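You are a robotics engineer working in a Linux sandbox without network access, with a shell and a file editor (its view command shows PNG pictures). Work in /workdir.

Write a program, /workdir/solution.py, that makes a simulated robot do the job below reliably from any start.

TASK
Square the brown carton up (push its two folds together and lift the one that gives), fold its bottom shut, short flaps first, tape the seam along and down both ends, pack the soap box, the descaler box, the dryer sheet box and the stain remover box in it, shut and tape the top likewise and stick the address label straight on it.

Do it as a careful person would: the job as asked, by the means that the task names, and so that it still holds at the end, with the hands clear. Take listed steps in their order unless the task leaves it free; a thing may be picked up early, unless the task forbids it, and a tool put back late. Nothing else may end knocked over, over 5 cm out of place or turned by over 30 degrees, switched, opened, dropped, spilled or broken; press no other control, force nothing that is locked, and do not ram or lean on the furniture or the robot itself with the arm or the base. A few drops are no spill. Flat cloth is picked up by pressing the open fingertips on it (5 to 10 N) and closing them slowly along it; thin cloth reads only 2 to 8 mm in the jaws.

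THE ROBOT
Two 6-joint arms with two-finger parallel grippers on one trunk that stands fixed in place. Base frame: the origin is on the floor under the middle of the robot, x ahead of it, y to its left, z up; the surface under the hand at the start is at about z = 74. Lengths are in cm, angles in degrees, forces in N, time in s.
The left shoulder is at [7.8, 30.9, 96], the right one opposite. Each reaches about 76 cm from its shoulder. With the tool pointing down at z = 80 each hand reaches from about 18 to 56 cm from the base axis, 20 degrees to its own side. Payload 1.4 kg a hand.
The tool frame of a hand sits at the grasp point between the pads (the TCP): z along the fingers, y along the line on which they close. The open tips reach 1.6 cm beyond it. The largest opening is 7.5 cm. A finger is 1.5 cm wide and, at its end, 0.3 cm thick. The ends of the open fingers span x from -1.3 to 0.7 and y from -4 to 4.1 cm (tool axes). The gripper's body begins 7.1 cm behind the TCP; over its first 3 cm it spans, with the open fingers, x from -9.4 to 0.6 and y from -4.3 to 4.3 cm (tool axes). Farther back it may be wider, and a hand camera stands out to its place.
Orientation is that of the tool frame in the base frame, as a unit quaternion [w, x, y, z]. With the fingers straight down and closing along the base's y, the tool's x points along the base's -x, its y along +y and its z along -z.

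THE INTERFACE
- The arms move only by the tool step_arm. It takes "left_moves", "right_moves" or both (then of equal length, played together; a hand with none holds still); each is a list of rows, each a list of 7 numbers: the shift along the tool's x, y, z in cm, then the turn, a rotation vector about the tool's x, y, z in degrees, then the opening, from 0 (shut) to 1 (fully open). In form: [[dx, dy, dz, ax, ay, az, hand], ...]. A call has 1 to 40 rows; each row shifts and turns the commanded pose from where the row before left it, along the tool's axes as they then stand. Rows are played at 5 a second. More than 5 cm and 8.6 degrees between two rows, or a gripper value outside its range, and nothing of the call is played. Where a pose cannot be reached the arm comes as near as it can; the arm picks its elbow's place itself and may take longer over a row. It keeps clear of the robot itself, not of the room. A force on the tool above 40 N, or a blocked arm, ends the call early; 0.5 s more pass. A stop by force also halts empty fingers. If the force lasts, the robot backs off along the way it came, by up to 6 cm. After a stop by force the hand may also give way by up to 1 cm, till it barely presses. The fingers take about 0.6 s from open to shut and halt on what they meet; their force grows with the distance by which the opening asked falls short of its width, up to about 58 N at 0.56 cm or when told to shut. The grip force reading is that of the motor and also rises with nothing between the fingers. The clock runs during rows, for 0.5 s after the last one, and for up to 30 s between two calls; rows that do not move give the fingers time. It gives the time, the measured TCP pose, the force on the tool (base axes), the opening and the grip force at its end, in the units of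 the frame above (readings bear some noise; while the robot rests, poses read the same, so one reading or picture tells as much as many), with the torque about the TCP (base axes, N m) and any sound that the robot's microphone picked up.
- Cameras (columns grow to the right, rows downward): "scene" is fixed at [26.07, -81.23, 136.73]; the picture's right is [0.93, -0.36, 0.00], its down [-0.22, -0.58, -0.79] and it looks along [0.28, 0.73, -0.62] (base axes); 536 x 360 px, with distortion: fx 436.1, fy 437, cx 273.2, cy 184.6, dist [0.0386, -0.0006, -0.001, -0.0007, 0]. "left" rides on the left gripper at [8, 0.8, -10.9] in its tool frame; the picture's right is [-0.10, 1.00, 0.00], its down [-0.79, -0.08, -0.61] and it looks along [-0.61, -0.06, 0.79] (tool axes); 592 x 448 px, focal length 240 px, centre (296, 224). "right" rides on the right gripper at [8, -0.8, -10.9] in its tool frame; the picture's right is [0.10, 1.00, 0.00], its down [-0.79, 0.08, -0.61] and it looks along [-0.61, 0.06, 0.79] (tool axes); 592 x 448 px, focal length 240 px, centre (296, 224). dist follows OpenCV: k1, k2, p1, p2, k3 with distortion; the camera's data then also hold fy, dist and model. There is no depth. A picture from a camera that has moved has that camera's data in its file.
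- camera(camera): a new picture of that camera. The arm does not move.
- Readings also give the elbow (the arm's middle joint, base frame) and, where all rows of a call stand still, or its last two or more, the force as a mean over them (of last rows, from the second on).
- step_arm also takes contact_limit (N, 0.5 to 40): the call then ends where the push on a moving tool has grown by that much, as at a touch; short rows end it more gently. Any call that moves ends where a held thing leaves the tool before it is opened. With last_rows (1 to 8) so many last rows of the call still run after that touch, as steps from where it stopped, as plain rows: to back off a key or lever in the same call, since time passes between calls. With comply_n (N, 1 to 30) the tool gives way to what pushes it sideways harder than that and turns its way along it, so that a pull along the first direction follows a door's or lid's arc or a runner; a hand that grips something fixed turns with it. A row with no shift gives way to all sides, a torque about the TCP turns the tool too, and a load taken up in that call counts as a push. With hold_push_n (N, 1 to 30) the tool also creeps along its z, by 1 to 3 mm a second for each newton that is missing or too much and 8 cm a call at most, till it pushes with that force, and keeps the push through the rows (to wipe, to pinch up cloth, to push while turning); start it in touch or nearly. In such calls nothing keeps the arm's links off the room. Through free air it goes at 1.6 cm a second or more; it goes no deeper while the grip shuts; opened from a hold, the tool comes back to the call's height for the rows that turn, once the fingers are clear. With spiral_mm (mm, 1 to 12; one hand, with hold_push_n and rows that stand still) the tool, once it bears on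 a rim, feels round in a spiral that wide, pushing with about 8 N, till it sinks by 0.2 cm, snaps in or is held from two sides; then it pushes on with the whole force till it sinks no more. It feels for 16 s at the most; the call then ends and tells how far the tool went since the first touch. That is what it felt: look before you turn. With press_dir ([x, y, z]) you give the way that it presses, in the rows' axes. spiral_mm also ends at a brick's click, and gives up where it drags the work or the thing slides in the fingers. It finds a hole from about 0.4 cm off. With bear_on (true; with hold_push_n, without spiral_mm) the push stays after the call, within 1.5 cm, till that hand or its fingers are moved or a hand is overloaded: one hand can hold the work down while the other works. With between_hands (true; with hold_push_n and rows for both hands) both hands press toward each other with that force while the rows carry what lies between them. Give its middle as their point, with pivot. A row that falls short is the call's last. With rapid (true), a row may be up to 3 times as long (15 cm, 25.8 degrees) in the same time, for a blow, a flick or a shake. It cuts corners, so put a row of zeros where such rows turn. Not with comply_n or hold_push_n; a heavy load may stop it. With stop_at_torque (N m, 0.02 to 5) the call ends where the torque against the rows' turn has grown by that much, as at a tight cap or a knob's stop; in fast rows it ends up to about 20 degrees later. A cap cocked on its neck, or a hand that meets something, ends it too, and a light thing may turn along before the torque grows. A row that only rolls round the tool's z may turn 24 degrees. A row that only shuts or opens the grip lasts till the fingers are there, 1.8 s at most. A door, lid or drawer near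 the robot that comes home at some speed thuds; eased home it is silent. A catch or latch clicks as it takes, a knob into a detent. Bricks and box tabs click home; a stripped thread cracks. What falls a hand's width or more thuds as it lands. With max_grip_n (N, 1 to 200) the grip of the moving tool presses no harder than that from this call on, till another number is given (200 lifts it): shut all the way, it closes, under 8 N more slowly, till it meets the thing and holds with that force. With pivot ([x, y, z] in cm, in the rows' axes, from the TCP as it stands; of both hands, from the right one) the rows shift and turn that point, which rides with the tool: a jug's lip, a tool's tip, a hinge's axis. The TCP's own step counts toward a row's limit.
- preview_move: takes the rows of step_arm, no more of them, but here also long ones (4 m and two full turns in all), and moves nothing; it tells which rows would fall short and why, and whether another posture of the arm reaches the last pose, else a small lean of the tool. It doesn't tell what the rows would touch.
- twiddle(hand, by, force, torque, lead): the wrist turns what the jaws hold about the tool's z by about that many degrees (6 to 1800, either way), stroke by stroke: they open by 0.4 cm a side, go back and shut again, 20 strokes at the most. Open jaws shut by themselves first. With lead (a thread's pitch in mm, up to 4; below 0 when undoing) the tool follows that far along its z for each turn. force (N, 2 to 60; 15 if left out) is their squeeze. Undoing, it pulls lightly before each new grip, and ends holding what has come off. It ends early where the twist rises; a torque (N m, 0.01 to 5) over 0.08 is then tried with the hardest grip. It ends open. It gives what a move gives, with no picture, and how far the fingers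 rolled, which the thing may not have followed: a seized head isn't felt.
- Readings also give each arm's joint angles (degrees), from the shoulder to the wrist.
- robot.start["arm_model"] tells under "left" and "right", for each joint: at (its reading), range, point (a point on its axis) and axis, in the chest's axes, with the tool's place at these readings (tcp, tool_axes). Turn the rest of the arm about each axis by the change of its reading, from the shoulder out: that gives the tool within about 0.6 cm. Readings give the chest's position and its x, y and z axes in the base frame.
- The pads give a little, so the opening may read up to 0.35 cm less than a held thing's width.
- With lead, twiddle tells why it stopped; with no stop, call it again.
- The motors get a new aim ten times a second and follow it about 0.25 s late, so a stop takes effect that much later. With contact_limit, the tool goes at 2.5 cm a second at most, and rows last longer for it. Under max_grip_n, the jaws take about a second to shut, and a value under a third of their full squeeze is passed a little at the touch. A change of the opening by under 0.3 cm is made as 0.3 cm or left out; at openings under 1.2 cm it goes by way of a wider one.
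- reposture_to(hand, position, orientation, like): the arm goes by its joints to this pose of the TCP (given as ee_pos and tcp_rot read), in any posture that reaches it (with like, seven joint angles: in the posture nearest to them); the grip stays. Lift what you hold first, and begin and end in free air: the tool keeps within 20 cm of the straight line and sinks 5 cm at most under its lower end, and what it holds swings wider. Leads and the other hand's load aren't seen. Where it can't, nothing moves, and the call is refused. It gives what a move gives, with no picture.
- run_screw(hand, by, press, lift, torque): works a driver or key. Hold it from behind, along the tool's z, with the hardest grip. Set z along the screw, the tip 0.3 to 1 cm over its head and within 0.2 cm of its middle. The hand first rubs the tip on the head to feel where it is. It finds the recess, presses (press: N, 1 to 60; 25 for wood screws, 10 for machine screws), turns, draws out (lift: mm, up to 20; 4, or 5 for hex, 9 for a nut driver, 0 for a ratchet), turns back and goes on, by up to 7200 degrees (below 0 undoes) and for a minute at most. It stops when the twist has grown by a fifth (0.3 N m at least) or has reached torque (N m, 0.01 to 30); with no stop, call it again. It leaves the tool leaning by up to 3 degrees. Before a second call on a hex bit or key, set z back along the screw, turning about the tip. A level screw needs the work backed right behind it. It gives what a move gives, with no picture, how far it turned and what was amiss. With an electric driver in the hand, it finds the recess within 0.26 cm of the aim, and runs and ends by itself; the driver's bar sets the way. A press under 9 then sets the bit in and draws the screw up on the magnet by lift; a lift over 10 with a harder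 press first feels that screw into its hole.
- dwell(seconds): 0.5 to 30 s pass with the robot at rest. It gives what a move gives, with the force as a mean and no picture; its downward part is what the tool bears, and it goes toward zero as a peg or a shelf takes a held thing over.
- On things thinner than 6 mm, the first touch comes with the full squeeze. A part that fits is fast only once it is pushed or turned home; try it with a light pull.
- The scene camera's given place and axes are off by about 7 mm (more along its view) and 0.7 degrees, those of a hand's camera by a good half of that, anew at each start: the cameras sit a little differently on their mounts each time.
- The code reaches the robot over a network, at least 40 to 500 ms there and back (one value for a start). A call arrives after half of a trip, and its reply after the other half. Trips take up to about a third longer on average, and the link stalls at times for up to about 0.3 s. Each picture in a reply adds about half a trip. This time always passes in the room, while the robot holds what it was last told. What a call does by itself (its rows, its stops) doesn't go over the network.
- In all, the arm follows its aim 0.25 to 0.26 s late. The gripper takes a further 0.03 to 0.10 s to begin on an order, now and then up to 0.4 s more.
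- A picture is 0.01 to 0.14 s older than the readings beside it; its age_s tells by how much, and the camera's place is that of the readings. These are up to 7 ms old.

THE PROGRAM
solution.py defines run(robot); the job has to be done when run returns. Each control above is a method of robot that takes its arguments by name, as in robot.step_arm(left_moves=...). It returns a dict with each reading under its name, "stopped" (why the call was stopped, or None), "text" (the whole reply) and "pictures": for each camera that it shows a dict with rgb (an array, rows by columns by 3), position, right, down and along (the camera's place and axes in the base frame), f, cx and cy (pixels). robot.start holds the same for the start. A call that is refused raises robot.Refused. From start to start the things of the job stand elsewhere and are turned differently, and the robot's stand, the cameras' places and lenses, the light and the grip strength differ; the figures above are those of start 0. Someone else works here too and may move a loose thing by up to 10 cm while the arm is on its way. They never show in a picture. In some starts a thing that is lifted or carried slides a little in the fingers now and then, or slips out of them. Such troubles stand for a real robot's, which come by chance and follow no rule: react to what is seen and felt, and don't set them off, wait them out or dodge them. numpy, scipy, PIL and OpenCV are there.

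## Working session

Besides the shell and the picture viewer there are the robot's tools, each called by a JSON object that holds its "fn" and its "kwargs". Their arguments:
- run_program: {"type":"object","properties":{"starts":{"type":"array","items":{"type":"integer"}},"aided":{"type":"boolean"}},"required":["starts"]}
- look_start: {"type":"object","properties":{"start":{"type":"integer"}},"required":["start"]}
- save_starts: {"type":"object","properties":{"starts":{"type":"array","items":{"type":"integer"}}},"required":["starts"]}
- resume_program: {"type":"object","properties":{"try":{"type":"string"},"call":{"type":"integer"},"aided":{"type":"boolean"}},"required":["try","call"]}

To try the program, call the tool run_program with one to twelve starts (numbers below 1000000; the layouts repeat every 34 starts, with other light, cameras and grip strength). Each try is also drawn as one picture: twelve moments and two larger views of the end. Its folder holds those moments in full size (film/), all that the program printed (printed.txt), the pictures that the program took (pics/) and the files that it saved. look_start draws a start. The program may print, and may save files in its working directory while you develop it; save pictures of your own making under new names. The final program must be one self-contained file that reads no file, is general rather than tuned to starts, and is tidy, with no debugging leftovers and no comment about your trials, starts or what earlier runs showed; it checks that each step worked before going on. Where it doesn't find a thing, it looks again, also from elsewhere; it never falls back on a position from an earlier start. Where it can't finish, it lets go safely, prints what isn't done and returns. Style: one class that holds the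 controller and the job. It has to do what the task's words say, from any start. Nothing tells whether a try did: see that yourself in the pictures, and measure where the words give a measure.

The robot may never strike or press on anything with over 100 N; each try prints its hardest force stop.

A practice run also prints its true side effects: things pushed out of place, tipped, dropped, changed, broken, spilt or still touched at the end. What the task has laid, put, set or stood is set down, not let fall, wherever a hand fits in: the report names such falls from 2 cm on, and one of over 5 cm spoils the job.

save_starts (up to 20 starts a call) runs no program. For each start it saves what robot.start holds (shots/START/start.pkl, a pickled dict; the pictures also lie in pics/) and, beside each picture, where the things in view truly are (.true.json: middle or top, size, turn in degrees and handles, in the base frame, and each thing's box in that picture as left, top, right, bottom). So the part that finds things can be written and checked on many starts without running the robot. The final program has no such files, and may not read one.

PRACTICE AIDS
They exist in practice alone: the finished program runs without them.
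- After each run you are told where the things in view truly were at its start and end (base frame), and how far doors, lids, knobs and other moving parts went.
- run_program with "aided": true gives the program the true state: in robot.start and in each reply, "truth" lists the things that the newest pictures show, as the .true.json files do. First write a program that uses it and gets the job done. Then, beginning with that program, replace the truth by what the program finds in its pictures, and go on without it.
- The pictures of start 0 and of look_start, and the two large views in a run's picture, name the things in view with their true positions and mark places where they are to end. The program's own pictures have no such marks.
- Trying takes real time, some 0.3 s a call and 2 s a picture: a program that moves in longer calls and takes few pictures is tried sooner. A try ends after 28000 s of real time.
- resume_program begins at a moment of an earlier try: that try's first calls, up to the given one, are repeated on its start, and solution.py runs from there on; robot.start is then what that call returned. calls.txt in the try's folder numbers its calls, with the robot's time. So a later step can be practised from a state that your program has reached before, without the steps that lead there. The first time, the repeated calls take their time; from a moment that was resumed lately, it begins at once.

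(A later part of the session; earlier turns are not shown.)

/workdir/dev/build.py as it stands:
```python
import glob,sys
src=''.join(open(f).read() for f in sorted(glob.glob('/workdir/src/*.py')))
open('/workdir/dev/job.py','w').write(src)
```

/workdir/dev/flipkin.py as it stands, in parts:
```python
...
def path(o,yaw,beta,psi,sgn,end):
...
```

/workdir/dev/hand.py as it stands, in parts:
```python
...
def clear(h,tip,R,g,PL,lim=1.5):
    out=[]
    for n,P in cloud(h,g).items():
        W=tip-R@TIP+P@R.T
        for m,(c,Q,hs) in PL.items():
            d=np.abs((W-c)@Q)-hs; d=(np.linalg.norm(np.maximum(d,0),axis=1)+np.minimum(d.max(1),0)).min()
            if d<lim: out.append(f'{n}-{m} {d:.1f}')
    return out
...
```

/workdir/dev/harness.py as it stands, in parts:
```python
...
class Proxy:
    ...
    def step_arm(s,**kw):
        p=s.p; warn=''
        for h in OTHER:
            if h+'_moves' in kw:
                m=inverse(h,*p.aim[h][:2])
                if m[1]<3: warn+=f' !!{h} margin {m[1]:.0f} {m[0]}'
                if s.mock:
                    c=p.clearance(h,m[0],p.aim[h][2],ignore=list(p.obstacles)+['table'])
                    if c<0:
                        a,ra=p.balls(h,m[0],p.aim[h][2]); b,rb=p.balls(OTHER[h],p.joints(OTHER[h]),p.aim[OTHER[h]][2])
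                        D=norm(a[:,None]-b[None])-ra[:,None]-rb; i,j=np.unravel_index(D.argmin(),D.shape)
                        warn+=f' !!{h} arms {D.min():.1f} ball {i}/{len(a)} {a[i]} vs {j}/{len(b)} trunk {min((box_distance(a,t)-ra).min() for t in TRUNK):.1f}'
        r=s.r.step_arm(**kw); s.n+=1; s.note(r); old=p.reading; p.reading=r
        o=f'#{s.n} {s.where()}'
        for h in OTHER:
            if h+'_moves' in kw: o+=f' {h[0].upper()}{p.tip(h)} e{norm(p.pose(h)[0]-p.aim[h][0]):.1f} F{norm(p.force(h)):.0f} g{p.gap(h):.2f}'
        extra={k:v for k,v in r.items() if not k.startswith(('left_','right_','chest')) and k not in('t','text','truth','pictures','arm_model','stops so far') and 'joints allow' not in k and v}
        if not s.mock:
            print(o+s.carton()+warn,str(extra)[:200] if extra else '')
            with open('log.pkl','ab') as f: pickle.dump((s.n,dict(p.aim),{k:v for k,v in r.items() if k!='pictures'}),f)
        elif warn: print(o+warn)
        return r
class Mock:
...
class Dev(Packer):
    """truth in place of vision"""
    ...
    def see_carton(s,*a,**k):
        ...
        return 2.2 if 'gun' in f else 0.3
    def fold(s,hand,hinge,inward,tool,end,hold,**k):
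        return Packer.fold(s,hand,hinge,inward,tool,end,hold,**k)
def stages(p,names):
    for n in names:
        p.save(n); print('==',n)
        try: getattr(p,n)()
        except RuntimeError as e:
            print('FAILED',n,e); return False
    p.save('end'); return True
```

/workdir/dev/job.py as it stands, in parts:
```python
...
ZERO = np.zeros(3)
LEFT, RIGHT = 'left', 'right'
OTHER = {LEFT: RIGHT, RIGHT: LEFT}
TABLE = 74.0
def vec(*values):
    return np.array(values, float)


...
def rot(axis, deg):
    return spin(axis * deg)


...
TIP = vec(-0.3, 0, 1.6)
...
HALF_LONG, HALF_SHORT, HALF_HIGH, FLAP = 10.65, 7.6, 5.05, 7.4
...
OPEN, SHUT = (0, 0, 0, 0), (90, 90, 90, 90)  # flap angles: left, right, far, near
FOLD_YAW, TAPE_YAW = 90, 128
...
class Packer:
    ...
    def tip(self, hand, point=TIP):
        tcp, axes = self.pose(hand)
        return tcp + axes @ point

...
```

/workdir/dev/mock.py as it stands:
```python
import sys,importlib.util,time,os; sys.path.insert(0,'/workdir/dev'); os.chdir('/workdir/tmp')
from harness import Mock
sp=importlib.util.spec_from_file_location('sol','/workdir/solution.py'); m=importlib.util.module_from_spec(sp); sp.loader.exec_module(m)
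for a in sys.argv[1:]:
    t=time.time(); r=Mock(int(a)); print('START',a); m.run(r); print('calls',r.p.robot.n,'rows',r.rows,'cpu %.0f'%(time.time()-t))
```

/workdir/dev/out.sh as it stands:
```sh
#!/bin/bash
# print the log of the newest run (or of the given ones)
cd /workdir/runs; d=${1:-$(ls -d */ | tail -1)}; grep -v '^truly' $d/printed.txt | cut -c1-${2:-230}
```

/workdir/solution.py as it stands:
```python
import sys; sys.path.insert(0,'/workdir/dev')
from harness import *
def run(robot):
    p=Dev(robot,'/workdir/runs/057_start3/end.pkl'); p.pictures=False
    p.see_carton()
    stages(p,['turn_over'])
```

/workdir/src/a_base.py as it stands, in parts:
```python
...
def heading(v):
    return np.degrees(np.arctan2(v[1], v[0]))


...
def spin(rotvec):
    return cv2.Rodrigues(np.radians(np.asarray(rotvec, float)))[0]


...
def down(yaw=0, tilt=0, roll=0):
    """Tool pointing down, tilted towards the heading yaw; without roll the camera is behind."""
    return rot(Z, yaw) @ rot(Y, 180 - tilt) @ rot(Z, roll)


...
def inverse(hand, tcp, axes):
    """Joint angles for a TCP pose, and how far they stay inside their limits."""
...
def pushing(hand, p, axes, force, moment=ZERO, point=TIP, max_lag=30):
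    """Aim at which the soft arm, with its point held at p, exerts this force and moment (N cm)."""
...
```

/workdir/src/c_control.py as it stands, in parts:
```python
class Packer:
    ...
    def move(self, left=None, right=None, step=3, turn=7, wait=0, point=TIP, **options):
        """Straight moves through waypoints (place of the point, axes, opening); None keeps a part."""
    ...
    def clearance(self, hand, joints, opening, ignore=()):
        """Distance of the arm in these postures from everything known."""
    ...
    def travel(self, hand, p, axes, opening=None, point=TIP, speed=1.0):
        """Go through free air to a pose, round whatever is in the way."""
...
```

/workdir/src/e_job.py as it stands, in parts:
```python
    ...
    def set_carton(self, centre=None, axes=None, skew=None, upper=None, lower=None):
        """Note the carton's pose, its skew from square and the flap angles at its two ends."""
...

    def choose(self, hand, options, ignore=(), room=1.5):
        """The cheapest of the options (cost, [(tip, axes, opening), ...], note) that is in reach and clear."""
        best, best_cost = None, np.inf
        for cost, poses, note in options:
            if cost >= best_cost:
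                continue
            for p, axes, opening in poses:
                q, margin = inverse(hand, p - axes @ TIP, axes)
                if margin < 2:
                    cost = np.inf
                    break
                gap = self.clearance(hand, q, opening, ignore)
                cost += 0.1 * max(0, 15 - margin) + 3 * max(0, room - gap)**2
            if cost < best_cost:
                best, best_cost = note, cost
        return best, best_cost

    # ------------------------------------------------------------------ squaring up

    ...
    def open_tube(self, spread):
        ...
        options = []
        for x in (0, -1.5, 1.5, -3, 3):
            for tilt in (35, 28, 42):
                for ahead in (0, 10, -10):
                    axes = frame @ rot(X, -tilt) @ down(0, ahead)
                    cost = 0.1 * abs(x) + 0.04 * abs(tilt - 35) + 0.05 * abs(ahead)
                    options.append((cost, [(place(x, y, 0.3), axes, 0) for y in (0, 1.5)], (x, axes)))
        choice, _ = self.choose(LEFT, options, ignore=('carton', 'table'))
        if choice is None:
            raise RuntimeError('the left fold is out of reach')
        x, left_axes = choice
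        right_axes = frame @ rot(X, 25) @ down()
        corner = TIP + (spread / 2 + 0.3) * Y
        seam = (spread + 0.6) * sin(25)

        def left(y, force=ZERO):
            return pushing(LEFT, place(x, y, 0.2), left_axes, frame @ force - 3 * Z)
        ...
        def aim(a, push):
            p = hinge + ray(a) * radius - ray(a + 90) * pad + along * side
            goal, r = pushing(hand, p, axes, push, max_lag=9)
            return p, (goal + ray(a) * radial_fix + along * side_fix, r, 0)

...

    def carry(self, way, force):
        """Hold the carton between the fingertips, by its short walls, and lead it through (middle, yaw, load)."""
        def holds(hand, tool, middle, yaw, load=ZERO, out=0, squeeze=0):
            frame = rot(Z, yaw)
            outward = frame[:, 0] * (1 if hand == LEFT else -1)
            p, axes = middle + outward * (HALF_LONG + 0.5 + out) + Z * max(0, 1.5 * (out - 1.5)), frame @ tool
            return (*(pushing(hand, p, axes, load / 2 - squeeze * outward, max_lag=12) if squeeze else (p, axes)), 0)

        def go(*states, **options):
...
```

{"fn": "resume_program", "kwargs": {"try": "057_start3", "call": 164, "aided": true}}

```text
start 3: the program ran to its end; ended at 398 s after 15 calls; force stops 0; side effects: none; picture: runs/059_start3/film.png
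truly, at the start (base frame, cm): brown carton middle [42.4, -1.5, 74.2], turned -90.0 degrees; soap box middle [29.6, 16.2, 75.6], turned 169.0 degrees; brown carton inside top [37.9, -1.5, 81.8], turned -90.0 degrees; descaler box middle [44.7, 35.2, 76.1], turned 68.0 degrees; dryer sheet box middle [46.5, 22.9, 75.8], turned 116.0 degrees; stain remover box middle [57.9, 13.4, 75.8], turned -13.0 degrees; address label middle [56.9, 25.5, 81.5], turned -90.0 degrees; brown carton back bottom flap middle [33.5, -16.5, 75.1], turned to 0.0 degrees (shut 90.0, open 0.0); brown carton front bottom flap middle [33.5, -1.5, 74.2], turned to 0.0 degrees (shut 90.0, open 0.0); brown carton left bottom flap middle [33.9, 1.5, 74.8], turned to 0.0 degrees (shut 90.0, open 0.0); brown carton right bottom flap middle [33.9, -19.5, 74.4], turned to -0.0 degrees (shut 90.0, open 0.0); brown carton back wall middle [42.4, -16.5, 75.1], turned to 178.0 degrees (shut 90.0, open 0.0); brown carton left wall middle [42.4, 1.5, 74.8], turned to 2.0 degrees (shut 90.0, open 0.0); brown carton right wall middle [42.4, -19.5, 74.4], turned to 2.0 degrees (shut 90.0, open 0.0); brown carton back top flap middle [51.3, -16.5, 75.1], turned to 0.0 degrees (shut 90.0, open 0.0); brown carton front top flap middle [51.3, -1.5, 74.2], turned to 0.0 degrees (shut 90.0, open 0.0)
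truly, at the end (base frame, cm): brown carton middle [39.6, -19.2, 86.6], turned -88.0 degrees; soap box middle [29.4, 17.0, 75.6], turned 176.0 degrees; brown carton inside top [47.3, -18.9, 91.1], turned -88.0 degrees; descaler box middle [44.7, 35.2, 76.1], turned 68.0 degrees; dryer sheet box middle [46.5, 22.9, 75.8], turned 116.0 degrees; brown carton left wall middle [46.9, -8.3, 86.6], turned to 89.9 degrees (shut 90.0, open 0.0); brown carton right wall middle [47.6, -29.6, 86.6], turned to 89.9 degrees (shut 90.0, open 0.0); brown carton left bottom flap middle [47.0, -12.1, 91.3], turned to 89.9 degrees (shut 90.0, open 0.0); brown carton left top flap middle [46.9, -8.4, 78.2], turned to 1.4 degrees (shut 90.0, open 0.0); brown carton right top flap middle [47.6, -29.6, 78.2], turned to -0.0 degrees (shut 90.0, open 0.0); red tape gun middle [47.9, -40.9, 76.9], turned 42.0 degrees; brown carton front bottom flap middle [43.4, -19.1, 91.7], turned to 90.2 degrees (shut 90.0, open 0.0); brown carton back bottom flap middle [51.1, -18.8, 91.7], turned to 90.2 degrees (shut 90.0, open 0.0); brown carton front top flap middle [39.6, -19.2, 77.8], turned to 0.8 degrees (shut 90.0, open 0.0); brown carton back wall middle [54.9, -18.7, 86.6], turned to 90.1 degrees (shut 90.0, open 0.0); brown carton back top flap middle [54.9, -18.7, 77.8], turned to 0.0 degrees (shut 90.0, open 0.0)
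truly, parts that move: brown carton back bottom flap turns from 90 (shut) to 0 (open) degrees: 0 at the start, 0 to 90.3 on the way, 90.2 at the end; brown carton front bottom flap turns from 90 (shut) to 0 (open) degrees: 0 at the start, 0 to 90.2 on the way, 90.2 at the end; brown carton left bottom flap turns from 90 (shut) to 0 (open) degrees: 0 at the start, 0 to 90 on the way, 89.9 at the end; brown carton right bottom flap turns from 90 (shut) to 0 (open) degrees: -0 at the start, -0 to -0 on the way, -0 at the end; brown carton back wall turns from 90 (shut) to 0 (open) degrees: 178 at the start, 90.1 to 178 on the way, 90.1 at the end; brown carton left wall turns from 90 (shut) to 0 (open) degrees: 2 at the start, 2 to 89.9 on the way, 89.9 at the end; brown carton right wall turns from 90 (shut) to 0 (open) degrees: 2 at the start, 2 to 89.9 on the way, 89.9 at the end; brown carton back top flap turns from 90 (shut) to 0 (open) degrees: 0 at the start, 0 to 0.7 on the way, 0 at the end
   saw carton off [ 1.4 -0.3  0. ] yaw 6.6 skew -0.1->-0.5
CKPT turn_over call 164
== turn_over
#165 travel:288/carry:721/turn_over:744 L[ 31.1 -11.7  86.3] e18.4 F2 g0.00 C[ 43.7 -20.8  86.6] y136 uz-0 w-90 sk0  
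#166 travel:288/carry:721/turn_over:744 R[ 51.8 -33.8  86.1] e14.7 F5 g0.00 C[ 43.7 -20.8  86.6] y136 uz-0 w-90 sk0  
#167 go:704/carry:722/turn_over:744 L[ 33.5 -14.4  82.4] e5.2 F11 g0.00 R[ 48.3 -30.   83.4] e5.9 F10 g0.00 C[ 42.9 -19.7  87.3] y135 uz-4 w-90 sk0 lt3 
#168 go:704/carry:724/turn_over:744 L[ 32.6 -12.5  82.5] e7.4 F6 g0.00 R[ 44.6 -30.2  83.8] e2.6 F10 g0.00 C[ 40.9 -19.   87.5] y126 uz-5 w-90 sk0 lt3 
#169 go:704/carry:724/turn_over:744 L[31.6 -8.2 82.7] e9.8 F7 g0.00 R[ 32.2 -29.7  83.9] e10.4 F7 g0.00 C[ 35.2 -18.1  87.5] y93 uz-5 w-90 sk0 lt3 
#170 go:704/carry:724/turn_over:744 L[36.  -8.3 85.4] e5.0 F6 g0.00 R[ 35.9 -29.7  86.8] e6.4 F5 g0.00 C[ 39.2 -18.3  90.4] y91 uz-5 w-91 sk0 lt3 
#171 go:704/carry:724/turn_over:744 L[40.4 -8.3 86.3] e5.6 F10 g0.00 R[ 40.5 -29.7  87.9] e6.1 F5 g0.00 C[ 43.7 -18.3  91.4] y92 uz-6 w-91 sk0 lt3 
#172 go:704/carry:724/turn_over:744 L[45.  -8.4 85.6] e6.5 F6 g0.00 R[ 45.5 -29.8  87.2] e6.3 F5 g0.00 C[ 48.5 -18.3  90.6] y93 uz-5 w-92 sk0 lt3 
#173 go:704/carry:724/turn_over:744 L[49.6 -8.5 83.7] e7.3 F9 g0.00 R[ 50.4 -29.7  85.6] e6.5 F5 g0.00 C[ 53.1 -18.3  88.9] y94 uz-6 w-91 sk0 lt3 
#174 go:704/carry:724/turn_over:744 L[33.6 -8.3 86.4] e16.2 F7 g0.00 R[ 33.6 -29.8  87.6] e16.0 F6 g0.00 C[ 37.  -18.4  91.2] y91 uz-5 w-92 sk0 lt3 
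#175 go:704/carry:724/turn_over:744 L[38.4 -8.2 86.9] e6.2 F8 g0.00 R[ 38.4 -29.7  88.3] e6.1 F4 g0.00 C[ 41.8 -18.3  91.8] y91 uz-5 w-93 sk0 lt3 
#176 go:704/carry:724/turn_over:744 L[43.2 -8.3 85.8] e6.9 F10 g0.00 R[ 43.6 -29.7  87.5] e6.4 F5 g0.00 C[ 46.8 -18.3  90.8] y92 uz-6 w-93 sk0 lt3 
#177 go:704/carry:724/turn_over:744 L[47.8 -8.6 83.4] e7.6 F8 g0.00 R[ 48.5 -29.8  85.3] e6.6 F6 g0.00 C[ 51.4 -18.4  88.5] y93 uz-6 w-92 sk0 lt3 
#178 go:704/carry:724/turn_over:744 L[43.8 -8.5 82.6] e6.5 F5 g0.00 R[ 44.6 -29.8  84.5] e3.7 F6 g0.00 C[ 47.4 -18.2  87.8] y94 uz-7 w-90 sk0 lt3 
#179 go:704/carry:725/turn_over:744 L[44.1 -4.8 87. ] e7.0 F3 g0.00 R[ 44.1 -34.8  87.1] e7.8 F2 g0.00 C[ 47.3 -18.9  86.6] y92 uz-0 w-90 sk0  
   saw carton off [6.3 1.1 7.3] yaw 1.9 skew -0.5->0.1
CKPT end call 179
```

```bash
cd /workdir; python - <<'E'
s=open('src/e_job.py').read()
i=s.index("    def carry(self")
s=s[:i]+'''    def carry(self, way):
        """Take the carton between the fingertips, by its short walls, and lead it through the states
        (middle between the tips, yaw, turn of the hands about that line, squeeze, push down)."""
        sides, tools, fix = {LEFT: 1, RIGHT: -1}, {}, {LEFT: ZERO, RIGHT: ZERO}

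        def place(hand, middle, yaw, out=0):
            return middle + rot(Z, yaw) @ X * sides[hand] * (HALF_LONG + 0.7 + out) + Z * max(0, 1.5 * (out - 1.5))

        def hold(hand, tool, middle, yaw, turn, squeeze=0, weight=0, out=0):
            p, axes = place(hand, middle, yaw, out), rot(Z, yaw) @ rot(X, turn) @ tool
            if squeeze:
                p, axes = pushing(hand, p, axes, -rot(Z, yaw) @ X * sides[hand] * squeeze - Z * weight / 2, max_lag=12)
            return p + fix[hand] * bool(squeeze), axes, 0

        def go(*states, wait=0):
            self.move(**{hand: [hold(hand, tools[hand], *state) for state in states] for hand in sides}, step=1, turn=4, wait=wait)
            middle, yaw = states[-1][:2]
            for hand in sides:
                error = place(hand, middle, yaw) - self.tip(hand)
                fix[hand] = np.clip(fix[hand] + 0.5 * rot(Z, yaw) @ (error @ rot(Z, yaw) * vec(0, 1, 1)), -2, 2)

        first, last = (*way[0][:3], 0, 0), (*way[-1][:3], 0, 0)
        for hand, side in sides.items():
            options = []
            for lean in (42, 34, 50):
                for ahead in (0, 15, -15, 30):
                    for roll in (0, -25, 25, -50, 50):
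                        tool = rot(Y, side * lean) @ rot(X, -ahead) @ down(-90, 0, roll)
                        poses = (hold(hand, tool, *state) for state in [(*first, 4), (*last, 4)] + way[::2])
                        options.append((0.05 * abs(lean - 42) + 0.03 * abs(ahead) + 0.02 * abs(roll), list(poses), tool))
            tools[hand], cost = self.choose(hand, options, ignore=('carton', 'arm'), room=2.5)
            print(hand, cost, [o[0] for o in options if o[2] is tools[hand]], tools[hand])
            if tools[hand] is None:
                raise RuntimeError(f'the {hand} hand cannot reach the side of the carton')
        for hand in sides:
            self.travel(hand, *hold(hand, tools[hand], *first, 4))
        go((*first, 1.5), first, (*first[:3], 2), wait=1)
        for state in way:
            go(state, wait=1)
        go(last, (*last, 1.5), (*last, 4))

    def turn_over(self):
        """Turn the carton twice by a quarter, setting it down each time, so that its open end is up."""
        yaw, spot = heading(self.axes[:, 0]), vec(*self.spot, TABLE)
        high, low, wide = 11.5, 2 * HALF_HIGH + FLAP + 0.2 - 11.5, HALF_SHORT + 0.2
        start = vec(*self.centre[:2], TABLE + high)
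        way = [(start, yaw, -50, 4), (start, yaw, -50, 7), (start + Z, yaw, -50, 7)]
        for arm in (vec(-wide, 0, high), vec(-low, 0, wide)):
            edge = spot - X * (rot(Y, 90) @ arm)[0] + X
            for angle in (0, 20, 40, 60, 75, 90):
                ray = rot(Y, angle) @ arm
                middle = edge + vec(max(ray[0], (rot(Y, 60) @ arm)[0]), 0, ray[2] + 1.2 * (angle < 70))
                way.append((middle, FOLD_YAW, min(angle, 65) - 50, 7, 2 * (angle > 70)))
            way += [(middle, FOLD_YAW, 15, 1), (middle, FOLD_YAW, -50, 1), (middle, FOLD_YAW, -50, 7)]
        self.carry(way[:-3])
        self.set_carton(spot + X + Z * (HALF_HIGH + 0.3), rot(Z, FOLD_YAW), upper=OPEN, lower=SHUT)
        self.see_carton()
'''
open('src/e_job.py','w').write(s)
s=open('dev/harness.py').read()
s=s.replace("""        p=s.p; warn=''
""","""        p=s.p; warn=''; aim=dict(p.aim)
        for h in OTHER:
            P,R,g=aim[h]
            for row in kw.get(h+'_moves',[]): P,R,g=P+R@row[:3],R@spin(row[3:6]),row[6]
            aim[h]=(P,R,g)
        old_aim=p.aim; p.aim=aim
        try: return s.step2(kw)
        finally: p.aim=old_aim
    def step2(s,kw):
        p=s.p; warn=''
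""")
open('dev/harness.py','w').write(s)
E
python dev/build.py; python dev/mock.py 3
```

```text
START 3
== turn_over
left 2.004104208990939 [1.35] [[-0.1  0.7 -0.7]
 [ 0.9  0.4  0.3]
 [ 0.5 -0.6 -0.6]]
right 2.4578762962726017 [1.35] [[ 0.5  0.7  0.5]
 [ 0.9 -0.4 -0.3]
 [ 0.   0.6 -0.8]]
#177 go:710/carry:733/turn_over:749 L[42.4 -8.8 81.2] e0.0 F1 g0.30 R[ 42.7 -30.8  81. ] e0.0 F1 g0.30 !!left margin 2 [-28.   84.3  26.8  70.6  58.2 -51.7]
#185 go:710/carry:733/turn_over:749 L[ 41.8 -10.2  79.7] e0.0 F1 g0.30 R[ 42.2 -28.5  80.1] e0.0 F1 g0.30 !!left margin 2 [-29.5  86.   27.3  65.6  59.4 -52.6]
calls 186 rows 183 cpu 2
```

```bash
cd /workdir; python - <<'E'
s=open('src/e_job.py').read()
old=s[s.index("            options = []\n            for lean in (42, 34, 50):"):s.index("            if tools[hand] is None:\n                raise RuntimeError(f'the {hand} hand cannot reach the side")]
new='''            options = [(0.05 * abs(lean - 42) + 0.03 * abs(ahead) + 0.02 * abs(roll),
                        rot(Y, side * lean) @ rot(X, -ahead) @ down(-90, 0, roll))
                       for lean in (42, 34, 50, 58) for ahead in (0, 15, -15, 30) for roll in (0, -25, 25, -50, 50)]
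            tests = [(*first, 4), (*last, 4)] + way[::-1]
            tools[hand] = self.choose(hand, options, lambda tool: (hold(hand, tool, *state) for state in tests),
                                      ignore=('carton', 'arm'), room=2.5)
'''
s=s.replace(old,new)
old=s[s.index("    def choose(self"):s.index("    # ------------------------------------------------------------------ squaring up")]
new='''    def choose(self, hand, options, poses, ignore=(), room=1.5):
        """Of the (cost, option) pairs, the best one whose poses (tip, axes, opening) are in reach and clear."""
        best, best_cost = None, np.inf
        for cost, option in sorted(options, key=lambda pair: pair[0]):
            trouble = 0
            for p, axes, opening in poses(option):
                q, margin = inverse(hand, p - axes @ TIP, axes)
                gap = self.clearance(hand, q, opening, ignore) if margin > 2 else -np.inf
                trouble = max(trouble, 0.015 * max(0, 18 - margin)**2 + 3 * max(0, room - gap)**2)
                if cost + trouble >= best_cost:
                    break
            else:
                best, best_cost = option, cost + trouble
        self.chosen_cost = best_cost
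        return best

'''
s=s.replace(old,new)
old=s[s.index("        options = []\n        for x in (0, -1.5"):s.index("        if choice is None:")]
new='''        options = [(0.1 * abs(x) + 0.04 * abs(tilt - 35) + 0.05 * abs(ahead), (x, frame @ rot(X, -tilt) @ down(0, ahead)))
                   for x in (0, -1.5, 1.5, -3, 3) for tilt in (35, 28, 42) for ahead in (0, 10, -10)]
        choice = self.choose(LEFT, options, lambda o: [(place(o[0], y, 0.3), o[1], 0) for y in (0, 1.5)], ('carton', 'table'))
'''
s=s.replace(old,new)
open('src/e_job.py','w').write(s)
s=open('dev/harness.py').read()
s=s.replace("    def fold(s,hand,hinge","""    def choose(s,hand,options,poses,*a,**k):
        o=Packer.choose(s,hand,options,poses,*a,**k)
        if s.verbose or s.chosen_cost>4: print('   chose',inspect.stack(0)[1].function,hand,'cost %.1f'%s.chosen_cost,'base',[round(c,2) for c,x in options if x is o])
        return o
    verbose=True
    def fold(s,hand,hinge""")
open('dev/harness.py','w').write(s)
E
python dev/build.py; python dev/mock.py 3
```

```text
START 3
== turn_over
   chose carry left cost 1.9 base [1.4]
   chose carry right cost 4.0 base [1.35]
calls 186 rows 189 cpu 1
```

{"fn": "resume_program", "kwargs": {"try": "057_start3", "call": 164, "aided": true}}

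```text
start 3: the program ran to its end; ended at 351 s after 0 calls; force stops 0; side effects: none; picture: runs/060_start3/film.png
truly, at the start (base frame, cm): brown carton middle [42.4, -1.5, 74.2], turned -90.0 degrees; soap box middle [29.6, 16.2, 75.6], turned 169.0 degrees; brown carton inside top [37.9, -1.5, 81.8], turned -90.0 degrees; descaler box middle [44.7, 35.2, 76.1], turned 68.0 degrees; dryer sheet box middle [46.5, 22.9, 75.8], turned 116.0 degrees; stain remover box middle [57.9, 13.4, 75.8], turned -13.0 degrees; address label middle [56.9, 25.5, 81.5], turned -90.0 degrees; brown carton back bottom flap middle [33.5, -16.5, 75.1], turned to 0.0 degrees (shut 90.0, open 0.0); brown carton front bottom flap middle [33.5, -1.5, 74.2], turned to 0.0 degrees (shut 90.0, open 0.0); brown carton left bottom flap middle [33.9, 1.5, 74.8], turned to 0.0 degrees (shut 90.0, open 0.0); brown carton right bottom flap middle [33.9, -19.5, 74.4], turned to -0.0 degrees (shut 90.0, open 0.0); brown carton back wall middle [42.4, -16.5, 75.1], turned to 178.0 degrees (shut 90.0, open 0.0); brown carton left wall middle [42.4, 1.5, 74.8], turned to 2.0 degrees (shut 90.0, open 0.0); brown carton right wall middle [42.4, -19.5, 74.4], turned to 2.0 degrees (shut 90.0, open 0.0); brown carton back top flap middle [51.3, -16.5, 75.1], turned to 0.0 degrees (shut 90.0, open 0.0); brown carton front top flap middle [51.3, -1.5, 74.2], turned to 0.0 degrees (shut 90.0, open 0.0)
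truly, at the end (base frame, cm): brown carton middle [38.4, -26.3, 86.6], turned -44.0 degrees; brown carton inside top [43.8, -20.8, 91.1], turned -44.0 degrees; descaler box middle [44.7, 35.2, 76.1], turned 68.0 degrees; red tape gun middle [47.9, -40.9, 76.9], turned 42.0 degrees; brown carton left bottom flap middle [38.9, -16.0, 91.3], turned to 90.0 degrees (shut 90.0, open 0.0); brown carton back bottom flap middle [46.5, -18.0, 91.7], turned to 90.3 degrees (shut 90.0, open 0.0); brown carton left wall middle [36.1, -13.3, 86.6], turned to 89.9 degrees (shut 90.0, open 0.0); brown carton back wall middle [49.1, -15.3, 86.6], turned to 90.1 degrees (shut 90.0, open 0.0); brown carton front bottom flap middle [41.1, -23.6, 91.7], turned to 90.2 degrees (shut 90.0, open 0.0); brown carton right top flap middle [51.4, -28.3, 78.2], turned to -0.0 degrees (shut 90.0, open 0.0); brown carton left top flap middle [36.2, -13.4, 78.2], turned to 1.3 degrees (shut 90.0, open 0.0); brown carton front top flap middle [38.4, -26.3, 77.8], turned to 0.8 degrees (shut 90.0, open 0.0); brown carton back top flap middle [49.1, -15.3, 77.8], turned to 0.1 degrees (shut 90.0, open 0.0); carton leaflet middle [78.8, -9.0, 87.3], turned -90.0 degrees
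truly, parts that move: brown carton back bottom flap turns from 90 (shut) to 0 (open) degrees: 0 at the start, 0 to 90.3 on the way, 90.3 at the end; brown carton front bottom flap turns from 90 (shut) to 0 (open) degrees: 0 at the start, 0 to 90.2 on the way, 90.2 at the end; brown carton left bottom flap turns from 90 (shut) to 0 (open) degrees: 0 at the start, 0 to 90 on the way, 90 at the end; brown carton right bottom flap turns from 90 (shut) to 0 (open) degrees: -0 at the start, -0 to -0 on the way, -0 at the end; brown carton back wall turns from 90 (shut) to 0 (open) degrees: 178 at the start, 90.1 to 178 on the way, 90.1 at the end; brown carton left wall turns from 90 (shut) to 0 (open) degrees: 2 at the start, 2 to 89.9 on the way, 89.9 at the end; brown carton right wall turns from 90 (shut) to 0 (open) degrees: 2 at the start, 2 to 2 on the way, 2 at the end; brown carton back top flap turns from 90 (shut) to 0 (open) degrees: 0 at the start, 0 to 0.1 on the way, 0.1 at the end
   saw carton off [ 1.4 -0.3  0. ] yaw 6.6 skew -0.1->-0.5
CKPT turn_over call 164
== turn_over
   chose carry left cost 2.4 base [2.25]
   chose carry right cost inf base []
FAILED turn_over the right hand cannot reach the side of the carton
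```

```bash
cd /workdir; python - <<'E'
s=open('src/e_job.py').read()
i=s.index("    def turn_over(self")
s=s[:i]+'''    def shift(self, place, yaw, height):
        """Set the carton down at another place and heading, holding it at this height."""
        start, end, start_yaw = vec(*self.centre[:2], TABLE + height), vec(*place, TABLE + height), heading(self.axes[:, 0])
        way = [(start + (end - start) * t + Z * lift, start_yaw + (yaw - start_yaw) * t, 0, 6)
               for t, lift in ((0, 0), (0.05, 0.7), (0.5, 0.7), (1, 0.7), (1, 0))]
        self.carry(way)
        self.set_carton(vec(*place, self.centre[2]), rot(Z, yaw - start_yaw) @ self.axes)
        self.see_carton()

    def quarter_turn(self, arm):
        """Turn the carton away from the robot, held at its centre of mass, which lies at arm from its far edge."""
        yaw, landed = heading(self.axes[:, 0]), rot(Y, 90) @ arm
        start = self.centre - 1.1 * self.axes[:, 2] * np.sign(self.axes[2, 2] - 0.5)
        start[2] = TABLE + arm[2]
        edge = vec(self.spot[0] + 2 - landed[0], self.spot[1], TABLE)
        way = [(start, yaw, -50, 4), (start, yaw, -50, 7)]
        for angle in (0, 20, 40, 60, 75, 90):
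            ray = rot(Y, angle) @ arm
            middle = edge + vec(max(ray[0], (rot(Y, 60) @ arm)[0]), 0, ray[2] + 1.2 * (angle < 70))
            way.append((middle, FOLD_YAW, min(angle, 65) - 50, 7, 2 * (angle > 70)))
        self.carry(way)
        return middle

    def turn_over(self):
        """Turn the carton twice by a quarter, so that its open end is up."""
        high, wide = 11.5, HALF_SHORT + 0.2
        self.shift((self.spot[0] - 2, self.spot[1]), FOLD_YAW, high)
        middle = self.quarter_turn(vec(-wide, 0, high))
        self.set_carton(middle + 1.1 * X, rot(Z, FOLD_YAW) @ rot(X, -90), upper=OPEN, lower=SHUT)
        self.see_carton()
        middle = self.quarter_turn(vec(high - 2 * HALF_HIGH - FLAP - 0.2, 0, wide))
        self.set_carton(middle - 1.1 * Z, rot(Z, FOLD_YAW))
        self.see_carton()
'''
s=s.replace("start = self.centre - 1.1 * self.axes[:, 2] * np.sign(self.axes[2, 2] - 0.5)","start = self.centre + 1.1 * self.axes[:, 2]")
open('src/e_job.py','w').write(s)
E
python dev/build.py; python dev/mock.py 3
```

```text
START 3
== turn_over
   chose carry left cost 0.0 base [0.0]
   chose carry right cost 3.9 base [2.3]
   chose carry left cost 0.0 base [0.0]
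   chose carry right cost 0.8 base [0.45]
   chose carry left cost 0.0 base [0.0]
   chose carry right cost 1.4 base [1.35]
calls 197 rows 253 cpu 1
```

{"fn": "resume_program", "kwargs": {"try": "057_start3", "call": 164, "aided": true}}

```text
start 3: the program ran to its end; ended at 351 s after 0 calls; force stops 0; side effects: none; picture: runs/061_start3/film.png
truly, at the start (base frame, cm): brown carton middle [42.4, -1.5, 74.2], turned -90.0 degrees; soap box middle [29.6, 16.2, 75.6], turned 169.0 degrees; brown carton inside top [37.9, -1.5, 81.8], turned -90.0 degrees; descaler box middle [44.7, 35.2, 76.1], turned 68.0 degrees; dryer sheet box middle [46.5, 22.9, 75.8], turned 116.0 degrees; stain remover box middle [57.9, 13.4, 75.8], turned -13.0 degrees; address label middle [56.9, 25.5, 81.5], turned -90.0 degrees; brown carton back bottom flap middle [33.5, -16.5, 75.1], turned to 0.0 degrees (shut 90.0, open 0.0); brown carton front bottom flap middle [33.5, -1.5, 74.2], turned to 0.0 degrees (shut 90.0, open 0.0); brown carton left bottom flap middle [33.9, 1.5, 74.8], turned to 0.0 degrees (shut 90.0, open 0.0); brown carton right bottom flap middle [33.9, -19.5, 74.4], turned to -0.0 degrees (shut 90.0, open 0.0); brown carton back wall middle [42.4, -16.5, 75.1], turned to 178.0 degrees (shut 90.0, open 0.0); brown carton left wall middle [42.4, 1.5, 74.8], turned to 2.0 degrees (shut 90.0, open 0.0); brown carton right wall middle [42.4, -19.5, 74.4], turned to 2.0 degrees (shut 90.0, open 0.0); brown carton back top flap middle [51.3, -16.5, 75.1], turned to 0.0 degrees (shut 90.0, open 0.0); brown carton front top flap middle [51.3, -1.5, 74.2], turned to 0.0 degrees (shut 90.0, open 0.0)
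truly, at the end (base frame, cm): brown carton middle [38.4, -26.3, 86.6], turned -44.0 degrees; brown carton inside top [43.8, -20.8, 91.1], turned -44.0 degrees; descaler box middle [44.7, 35.2, 76.1], turned 68.0 degrees; red tape gun middle [47.9, -40.9, 76.9], turned 42.0 degrees; brown carton left bottom flap middle [38.9, -16.0, 91.3], turned to 90.0 degrees (shut 90.0, open 0.0); brown carton back bottom flap middle [46.5, -18.0, 91.7], turned to 90.3 degrees (shut 90.0, open 0.0); brown carton left wall middle [36.1, -13.3, 86.6], turned to 89.9 degrees (shut 90.0, open 0.0); brown carton back wall middle [49.1, -15.3, 86.6], turned to 90.1 degrees (shut 90.0, open 0.0); brown carton front bottom flap middle [41.1, -23.6, 91.7], turned to 90.2 degrees (shut 90.0, open 0.0); brown carton right top flap middle [51.4, -28.3, 78.2], turned to -0.0 degrees (shut 90.0, open 0.0); brown carton left top flap middle [36.2, -13.4, 78.2], turned to 1.3 degrees (shut 90.0, open 0.0); brown carton front top flap middle [38.4, -26.3, 77.8], turned to 0.8 degrees (shut 90.0, open 0.0); brown carton back top flap middle [49.1, -15.3, 77.8], turned to 0.1 degrees (shut 90.0, open 0.0); carton leaflet middle [78.8, -9.0, 87.3], turned -90.0 degrees
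truly, parts that move: brown carton back bottom flap turns from 90 (shut) to 0 (open) degrees: 0 at the start, 0 to 90.3 on the way, 90.3 at the end; brown carton front bottom flap turns from 90 (shut) to 0 (open) degrees: 0 at the start, 0 to 90.2 on the way, 90.2 at the end; brown carton left bottom flap turns from 90 (shut) to 0 (open) degrees: 0 at the start, 0 to 90 on the way, 90 at the end; brown carton right bottom flap turns from 90 (shut) to 0 (open) degrees: -0 at the start, -0 to -0 on the way, -0 at the end; brown carton back wall turns from 90 (shut) to 0 (open) degrees: 178 at the start, 90.1 to 178 on the way, 90.1 at the end; brown carton left wall turns from 90 (shut) to 0 (open) degrees: 2 at the start, 2 to 89.9 on the way, 89.9 at the end; brown carton right wall turns from 90 (shut) to 0 (open) degrees: 2 at the start, 2 to 2 on the way, 2 at the end; brown carton back top flap turns from 90 (shut) to 0 (open) degrees: 0 at the start, 0 to 0.1 on the way, 0.1 at the end
   saw carton off [ 1.4 -0.3  0. ] yaw 6.6 skew -0.1->-0.5
CKPT turn_over call 164
== turn_over
   chose carry left cost 0.0 base [0.0]
   chose carry right cost inf base []
FAILED turn_over the right hand cannot reach the side of the carton
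```

```bash
cd /workdir; sed -i 's/for ahead in (0, 15, -15, 30) for roll/for ahead in (0, 15, -15, 30, 45, 60) for roll/' src/e_job.py; python dev/build.py; cat > /tmp/t.py <<'E'
import sys; sys.path.insert(0,'/workdir/dev')
from harness import *
for yaw in (128,134,140):
    p=Dev(Mock(3),'/workdir/runs/057_start3/end.pkl'); p.set_carton(vec(43.8,-20.8,86.6),rot(Z,yaw))
    stages(p,['turn_over'])
E
python /tmp/t.py
```

```text
== turn_over
   chose carry left cost 0.0 base [0.0]
   chose carry right cost 1.8 base [1.75]
   chose carry left cost 0.0 base [0.0]
   chose carry right cost 0.8 base [0.45]
   chose carry left cost 0.0 base [0.0]
   chose carry right cost 1.4 base [1.35]
== turn_over
   chose carry left cost 0.0 base [0.0]
   chose carry right cost 2.4 base [2.25]
   chose carry left cost 0.0 base [0.0]
   chose carry right cost 0.8 base [0.45]
   chose carry left cost 0.0 base [0.0]
   chose carry right cost 1.4 base [1.35]
== turn_over
   chose carry left cost 0.1 base [0.0]
   chose carry right cost 2.6 base [1.8]
   chose carry left cost 0.0 base [0.0]
   chose carry right cost 0.8 base [0.45]
   chose carry left cost 0.0 base [0.0]
   chose carry right cost 1.4 base [1.35]
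```

{"fn": "resume_program", "kwargs": {"try": "057_start3", "call": 164, "aided": true}}

```text
start 3: the program ran to its end; ended at 423 s after 33 calls; force stops 0; side effects: none; picture: runs/062_start3/film.png
truly, at the start (base frame, cm): brown carton middle [42.4, -1.5, 74.2], turned -90.0 degrees; soap box middle [29.6, 16.2, 75.6], turned 169.0 degrees; brown carton inside top [37.9, -1.5, 81.8], turned -90.0 degrees; descaler box middle [44.7, 35.2, 76.1], turned 68.0 degrees; dryer sheet box middle [46.5, 22.9, 75.8], turned 116.0 degrees; stain remover box middle [57.9, 13.4, 75.8], turned -13.0 degrees; address label middle [56.9, 25.5, 81.5], turned -90.0 degrees; brown carton back bottom flap middle [33.5, -16.5, 75.1], turned to 0.0 degrees (shut 90.0, open 0.0); brown carton front bottom flap middle [33.5, -1.5, 74.2], turned to 0.0 degrees (shut 90.0, open 0.0); brown carton left bottom flap middle [33.9, 1.5, 74.8], turned to 0.0 degrees (shut 90.0, open 0.0); brown carton right bottom flap middle [33.9, -19.5, 74.4], turned to -0.0 degrees (shut 90.0, open 0.0); brown carton back wall middle [42.4, -16.5, 75.1], turned to 178.0 degrees (shut 90.0, open 0.0); brown carton left wall middle [42.4, 1.5, 74.8], turned to 2.0 degrees (shut 90.0, open 0.0); brown carton right wall middle [42.4, -19.5, 74.4], turned to 2.0 degrees (shut 90.0, open 0.0); brown carton back top flap middle [51.3, -16.5, 75.1], turned to 0.0 degrees (shut 90.0, open 0.0); brown carton front top flap middle [51.3, -1.5, 74.2], turned to 0.0 degrees (shut 90.0, open 0.0)
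truly, at the end (base frame, cm): brown carton middle [50.7, -19.8, 79.2], turned -91.0 degrees; soap box middle [29.4, 17.0, 75.6], turned 176.0 degrees; brown carton inside top [43.1, -19.7, 74.8], turned -91.0 degrees; descaler box middle [44.7, 35.2, 76.1], turned 68.0 degrees; dryer sheet box middle [46.5, 22.9, 75.8], turned 116.0 degrees; address label middle [56.9, 25.5, 81.5], turned -90.0 degrees; brown carton right top flap middle [42.9, -30.4, 87.7], turned to -0.0 degrees (shut 90.0, open 0.0); brown carton left top flap middle [43.2, -9.1, 87.7], turned to 1.3 degrees (shut 90.0, open 0.0); brown carton left wall middle [43.2, -9.0, 79.2], turned to 89.9 degrees (shut 90.0, open 0.0); brown carton right wall middle [42.9, -30.4, 79.2], turned to 89.9 degrees (shut 90.0, open 0.0); red tape gun middle [47.9, -40.9, 76.9], turned 42.0 degrees; brown carton left bottom flap middle [43.2, -12.8, 74.6], turned to 89.9 degrees (shut 90.0, open 0.0); brown carton right bottom flap middle [42.9, -26.5, 74.6], turned to 89.9 degrees (shut 90.0, open 0.0); brown carton front top flap middle [50.7, -19.8, 88.1], turned to 0.6 degrees (shut 90.0, open 0.0); brown carton back top flap middle [35.5, -19.6, 88.1], turned to 1.3 degrees (shut 90.0, open 0.0); brown carton back wall middle [35.4, -19.6, 79.2], turned to 90.1 degrees (shut 90.0, open 0.0)
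truly, parts that move: brown carton back bottom flap turns from 90 (shut) to 0 (open) degrees: 0 at the start, 0 to 90.3 on the way, 90.2 at the end; brown carton front bottom flap turns from 90 (shut) to 0 (open) degrees: 0 at the start, 0 to 90.2 on the way, 90.2 at the end; brown carton left bottom flap turns from 90 (shut) to 0 (open) degrees: 0 at the start, 0 to 90 on the way, 89.9 at the end; brown carton right bottom flap turns from 90 (shut) to 0 (open) degrees: -0 at the start, -0 to 89.9 on the way, 89.9 at the end; brown carton back wall turns from 90 (shut) to 0 (open) degrees: 178 at the start, 90.1 to 178 on the way, 90.1 at the end; brown carton left wall turns from 90 (shut) to 0 (open) degrees: 2 at the start, 2 to 89.9 on the way, 89.9 at the end; brown carton right wall turns from 90 (shut) to 0 (open) degrees: 2 at the start, 2 to 89.9 on the way, 89.9 at the end; brown carton back top flap turns from 90 (shut) to 0 (open) degrees: 0 at the start, 0 to 1.4 on the way, 1.3 at the end
3.8] e2.4 F6 g0.00 R[ 40.7 -30.4  84.3] e1.7 F4 g0.00 C[ 41.7 -19.4  83.7] y90 uz-3 w-173 sk0  
#184 go:704/carry:724/quarter_turn:747/turn_over:754 L[42.9 -9.1 82.6] e1.8 F7 g0.00 R[ 43.2 -30.7  82. ] e2.1 F6 g0.00 C[ 44.2 -19.9  81.8] y89 uz-0 w180 sk0  
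#185 go:704/carry:725/quarter_turn:747/turn_over:754 L[43.1 -4.5 85. ] e0.5 F2 g0.00 R[ 43.2 -35.   85.5] e0.4 F3 g0.00 C[ 44.2 -19.8  81.8] y89 uz-0 w180 sk0  
   saw carton off [0.1 0.2 0. ] yaw -0.7 skew 0.1->-0.1
   chose carry left cost 0.0 base [0.0]
   chose carry right cost 1.4 base [1.35]
#186 travel:288/carry:721/quarter_turn:747/turn_over:757 L[43.1 -4.3 85.4] e0.2 F4 g0.00 C[ 44.2 -19.8  81.8] y89 uz-0 w180 sk0  
#187 travel:288/carry:721/quarter_turn:747/turn_over:757 R[ 43.1 -35.2  85.4] e0.3 F2 g0.00 C[ 44.2 -19.8  81.8] y89 uz-0 w180 sk0  
#188 go:704/carry:722/quarter_turn:747/turn_over:757 L[43.  -8.7 82.4] e0.7 F2 g0.00 R[ 43.  -30.9  81.9] e0.8 F2 g0.00 C[ 44.1 -19.4  81.8] y89 uz-0 w180 sk0  
#189 go:704/carry:724/quarter_turn:747/turn_over:757 L[43.2 -8.8 82.3] e1.7 F3 g0.00 R[ 43.  -30.8  81.8] e1.7 F3 g0.00 C[ 44.2 -19.4  81.8] y89 uz-0 w180 sk0  
#190 go:704/carry:724/quarter_turn:747/turn_over:757 L[43.3 -8.9 82.4] e3.4 F6 g0.00 R[ 43.  -30.7  81.9] e3.0 F7 g0.00 C[ 44.3 -19.4  81.8] y88 uz-0 w180 sk0  
#191 go:704/carry:724/quarter_turn:747/turn_over:757 L[39.4 -8.8 82.4] e4.2 F6 g0.00 R[ 38.7 -30.5  82.6] e2.6 F6 g0.00 C[ 40.2 -19.2  82.2] y87 uz-2 w-180 sk0  
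#192 go:704/carry:724/quarter_turn:747/turn_over:757 L[38.6 -8.6 83.9] e4.2 F6 g0.00 R[ 38.3 -30.4  84.8] e2.2 F7 g0.00 C[ 39.6 -19.1  83.8] y88 uz-4 w168 sk0  
#193 go:704/carry:724/quarter_turn:747/turn_over:757 L[38.8 -8.7 85.3] e3.3 F6 g0.00 R[ 38.8 -30.5  85.5] e2.2 F5 g0.00 C[ 39.8 -19.3  84.6] y88 uz-2 w149 sk0  
#194 go:704/carry:724/quarter_turn:747/turn_over:757 L[38.8 -8.8 84.3] e2.8 F6 g0.00 R[ 39.  -30.6  84.8] e2.1 F5 g0.00 C[ 39.8 -19.5  83.5] y89 uz-3 w130 sk0  
#195 go:704/carry:724/quarter_turn:747/turn_over:757 L[40.7 -8.7 81.3] e2.6 F5 g0.00 R[ 41.2 -30.6  81.7] e2.1 F5 g0.00 C[ 41.1 -19.5  79.9] y90 uz-3 w90 sk0  
#196 go:704/carry:724/quarter_turn:747/turn_over:757 L[42.8 -8.9 81.2] e2.0 F6 g0.00 R[ 43.1 -30.8  80.3] e2.3 F6 g0.00 C[ 43.  -19.6  79.2] y89 uz0 w90 sk0  
#197 go:704/carry:725/quarter_turn:747/turn_over:757 L[43.1 -4.4 83.4] e0.6 F3 g0.00 R[ 43.2 -35.2  83.6] e0.4 F2 g0.00 C[ 43.  -19.7  79.2] y89 uz0 w90 sk0  
   saw carton off [0.  0.3 0.1] yaw -0.8 skew -0.1->-0.1
CKPT end call 197
```

```bash
cd /workdir; dev/out.sh | sed 's/go:[0-9]*\/carry:[0-9]*\///; s/g0.00//g' | cut -c1-190 | head -24
```

```text
   saw carton off [ 1.4 -0.3  0. ] yaw 6.6 skew -0.1->-0.5
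CKPT turn_over call 164
== turn_over
   chose carry left cost 0.0 base [0.0]
   chose carry right cost 2.4 base [2.25]
#165 travel:288/carry:721/shift:732/turn_over:753 L[32.9 -9.6 89.1] e0.3 F4  C[ 43.7 -20.8  86.6] y136 uz-0 w-90 sk0  
#166 travel:288/carry:721/shift:732/turn_over:753 R[ 54.6 -32.1  89.2] e0.4 F5  C[ 43.7 -20.8  86.6] y136 uz-0 w-90 sk0  
#167 shift:732/turn_over:753 L[ 36.  -12.8  86. ] e0.9 F1  R[ 51.1 -28.8  85.3] e0.9 F3  C[ 43.7 -20.6  86.6] y135 uz-0 w-90 sk0  
#168 shift:732/turn_over:753 L[ 36.2 -12.8  86.1] e3.6 F7  R[ 51.  -28.6  85.4] e3.0 F7  C[ 43.7 -20.6  86.7] y135 uz-0 w-90 sk0  
#169 shift:732/turn_over:753 L[ 36.2 -12.7  86.1] e3.8 F5  R[ 50.7 -28.7  85.9] e3.2 F7  C[ 43.5 -20.6  86.9] y134 uz-2 w-90 sk0  
#170 shift:732/turn_over:753 L[ 37.2 -10.   86.1] e3.3 F5  R[ 45.  -30.2  86.2] e2.8 F4  C[ 41.4 -19.9  87.1] y112 uz-2 w-90 sk0  
#171 shift:732/turn_over:753 L[38.7 -9.  86.1] e2.4 F5  R[ 38.7 -30.7  86.3] e2.2 F5  C[ 39.  -19.6  87.1] y92 uz-3 w-90 sk0  
#172 shift:732/turn_over:753 L[39.  -9.3 86.1] e2.0 F5  R[ 38.9 -30.9  85.8] e2.4 F5  C[ 39.2 -19.9  86.9] y91 uz-1 w-90 sk0  
#173 shift:732/turn_over:753 L[39.1 -4.5 88.8] e0.4 F3  R[ 39.  -35.1  89. ] e0.4 F1  C[ 39.3 -19.9  86.6] y91 uz-0 w-90 sk0  
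   saw carton off [0.3 0.1 0. ] yaw 1.0 skew -0.5->0.1
   chose carry left cost 0.0 base [0.0]
   chose carry right cost 0.8 base [0.45]
#174 travel:288/carry:721/quarter_turn:747/turn_over:754 L[39.2 -4.3 88.9] e0.5 F3  C[ 39.3 -19.9  86.6] y91 uz-0 w-90 sk0  
#175 travel:288/carry:721/quarter_turn:747/turn_over:754 R[ 39.6 -35.   89.2] e0.2 F2  C[ 39.3 -19.9  86.6] y91 uz-0 w-90 sk0  
#176 quarter_turn:747/turn_over:754 L[39.1 -8.8 86.1] e0.7 F1  R[ 39.3 -30.8  85.5] e0.5 F1  C[ 39.2 -19.5  86.6] y91 uz-0 w-90 sk0  
#177 quarter_turn:747/turn_over:754 L[39.1 -9.  86.1] e1.6 F4  R[ 39.3 -30.7  85.6] e1.3 F2  C[ 39.2 -19.5  86.6] y90 uz-0 w-90 sk0  
#178 quarter_turn:747/turn_over:754 L[39.3 -9.2 86.1] e3.2 F6  R[ 39.5 -30.7  85.7] e2.6 F5  C[ 39.4 -19.6  86.7] y90 uz-0 w-90 sk0  
#179 quarter_turn:747/turn_over:754 L[37.7 -9.1 86.2] e3.7 F6  R[ 37.4 -30.7  86.3] e2.4 F6  C[ 37.7 -19.5  87. ] y89 uz-2 w-90 sk0  
#180 quarter_turn:747/turn_over:754 L[37.4 -8.9 88.1] e3.7 F6  R[ 37.3 -30.4  88.8] e2.0 F4  C[ 37.5 -19.3  89.2] y89 uz-4 w-101 sk0  
```

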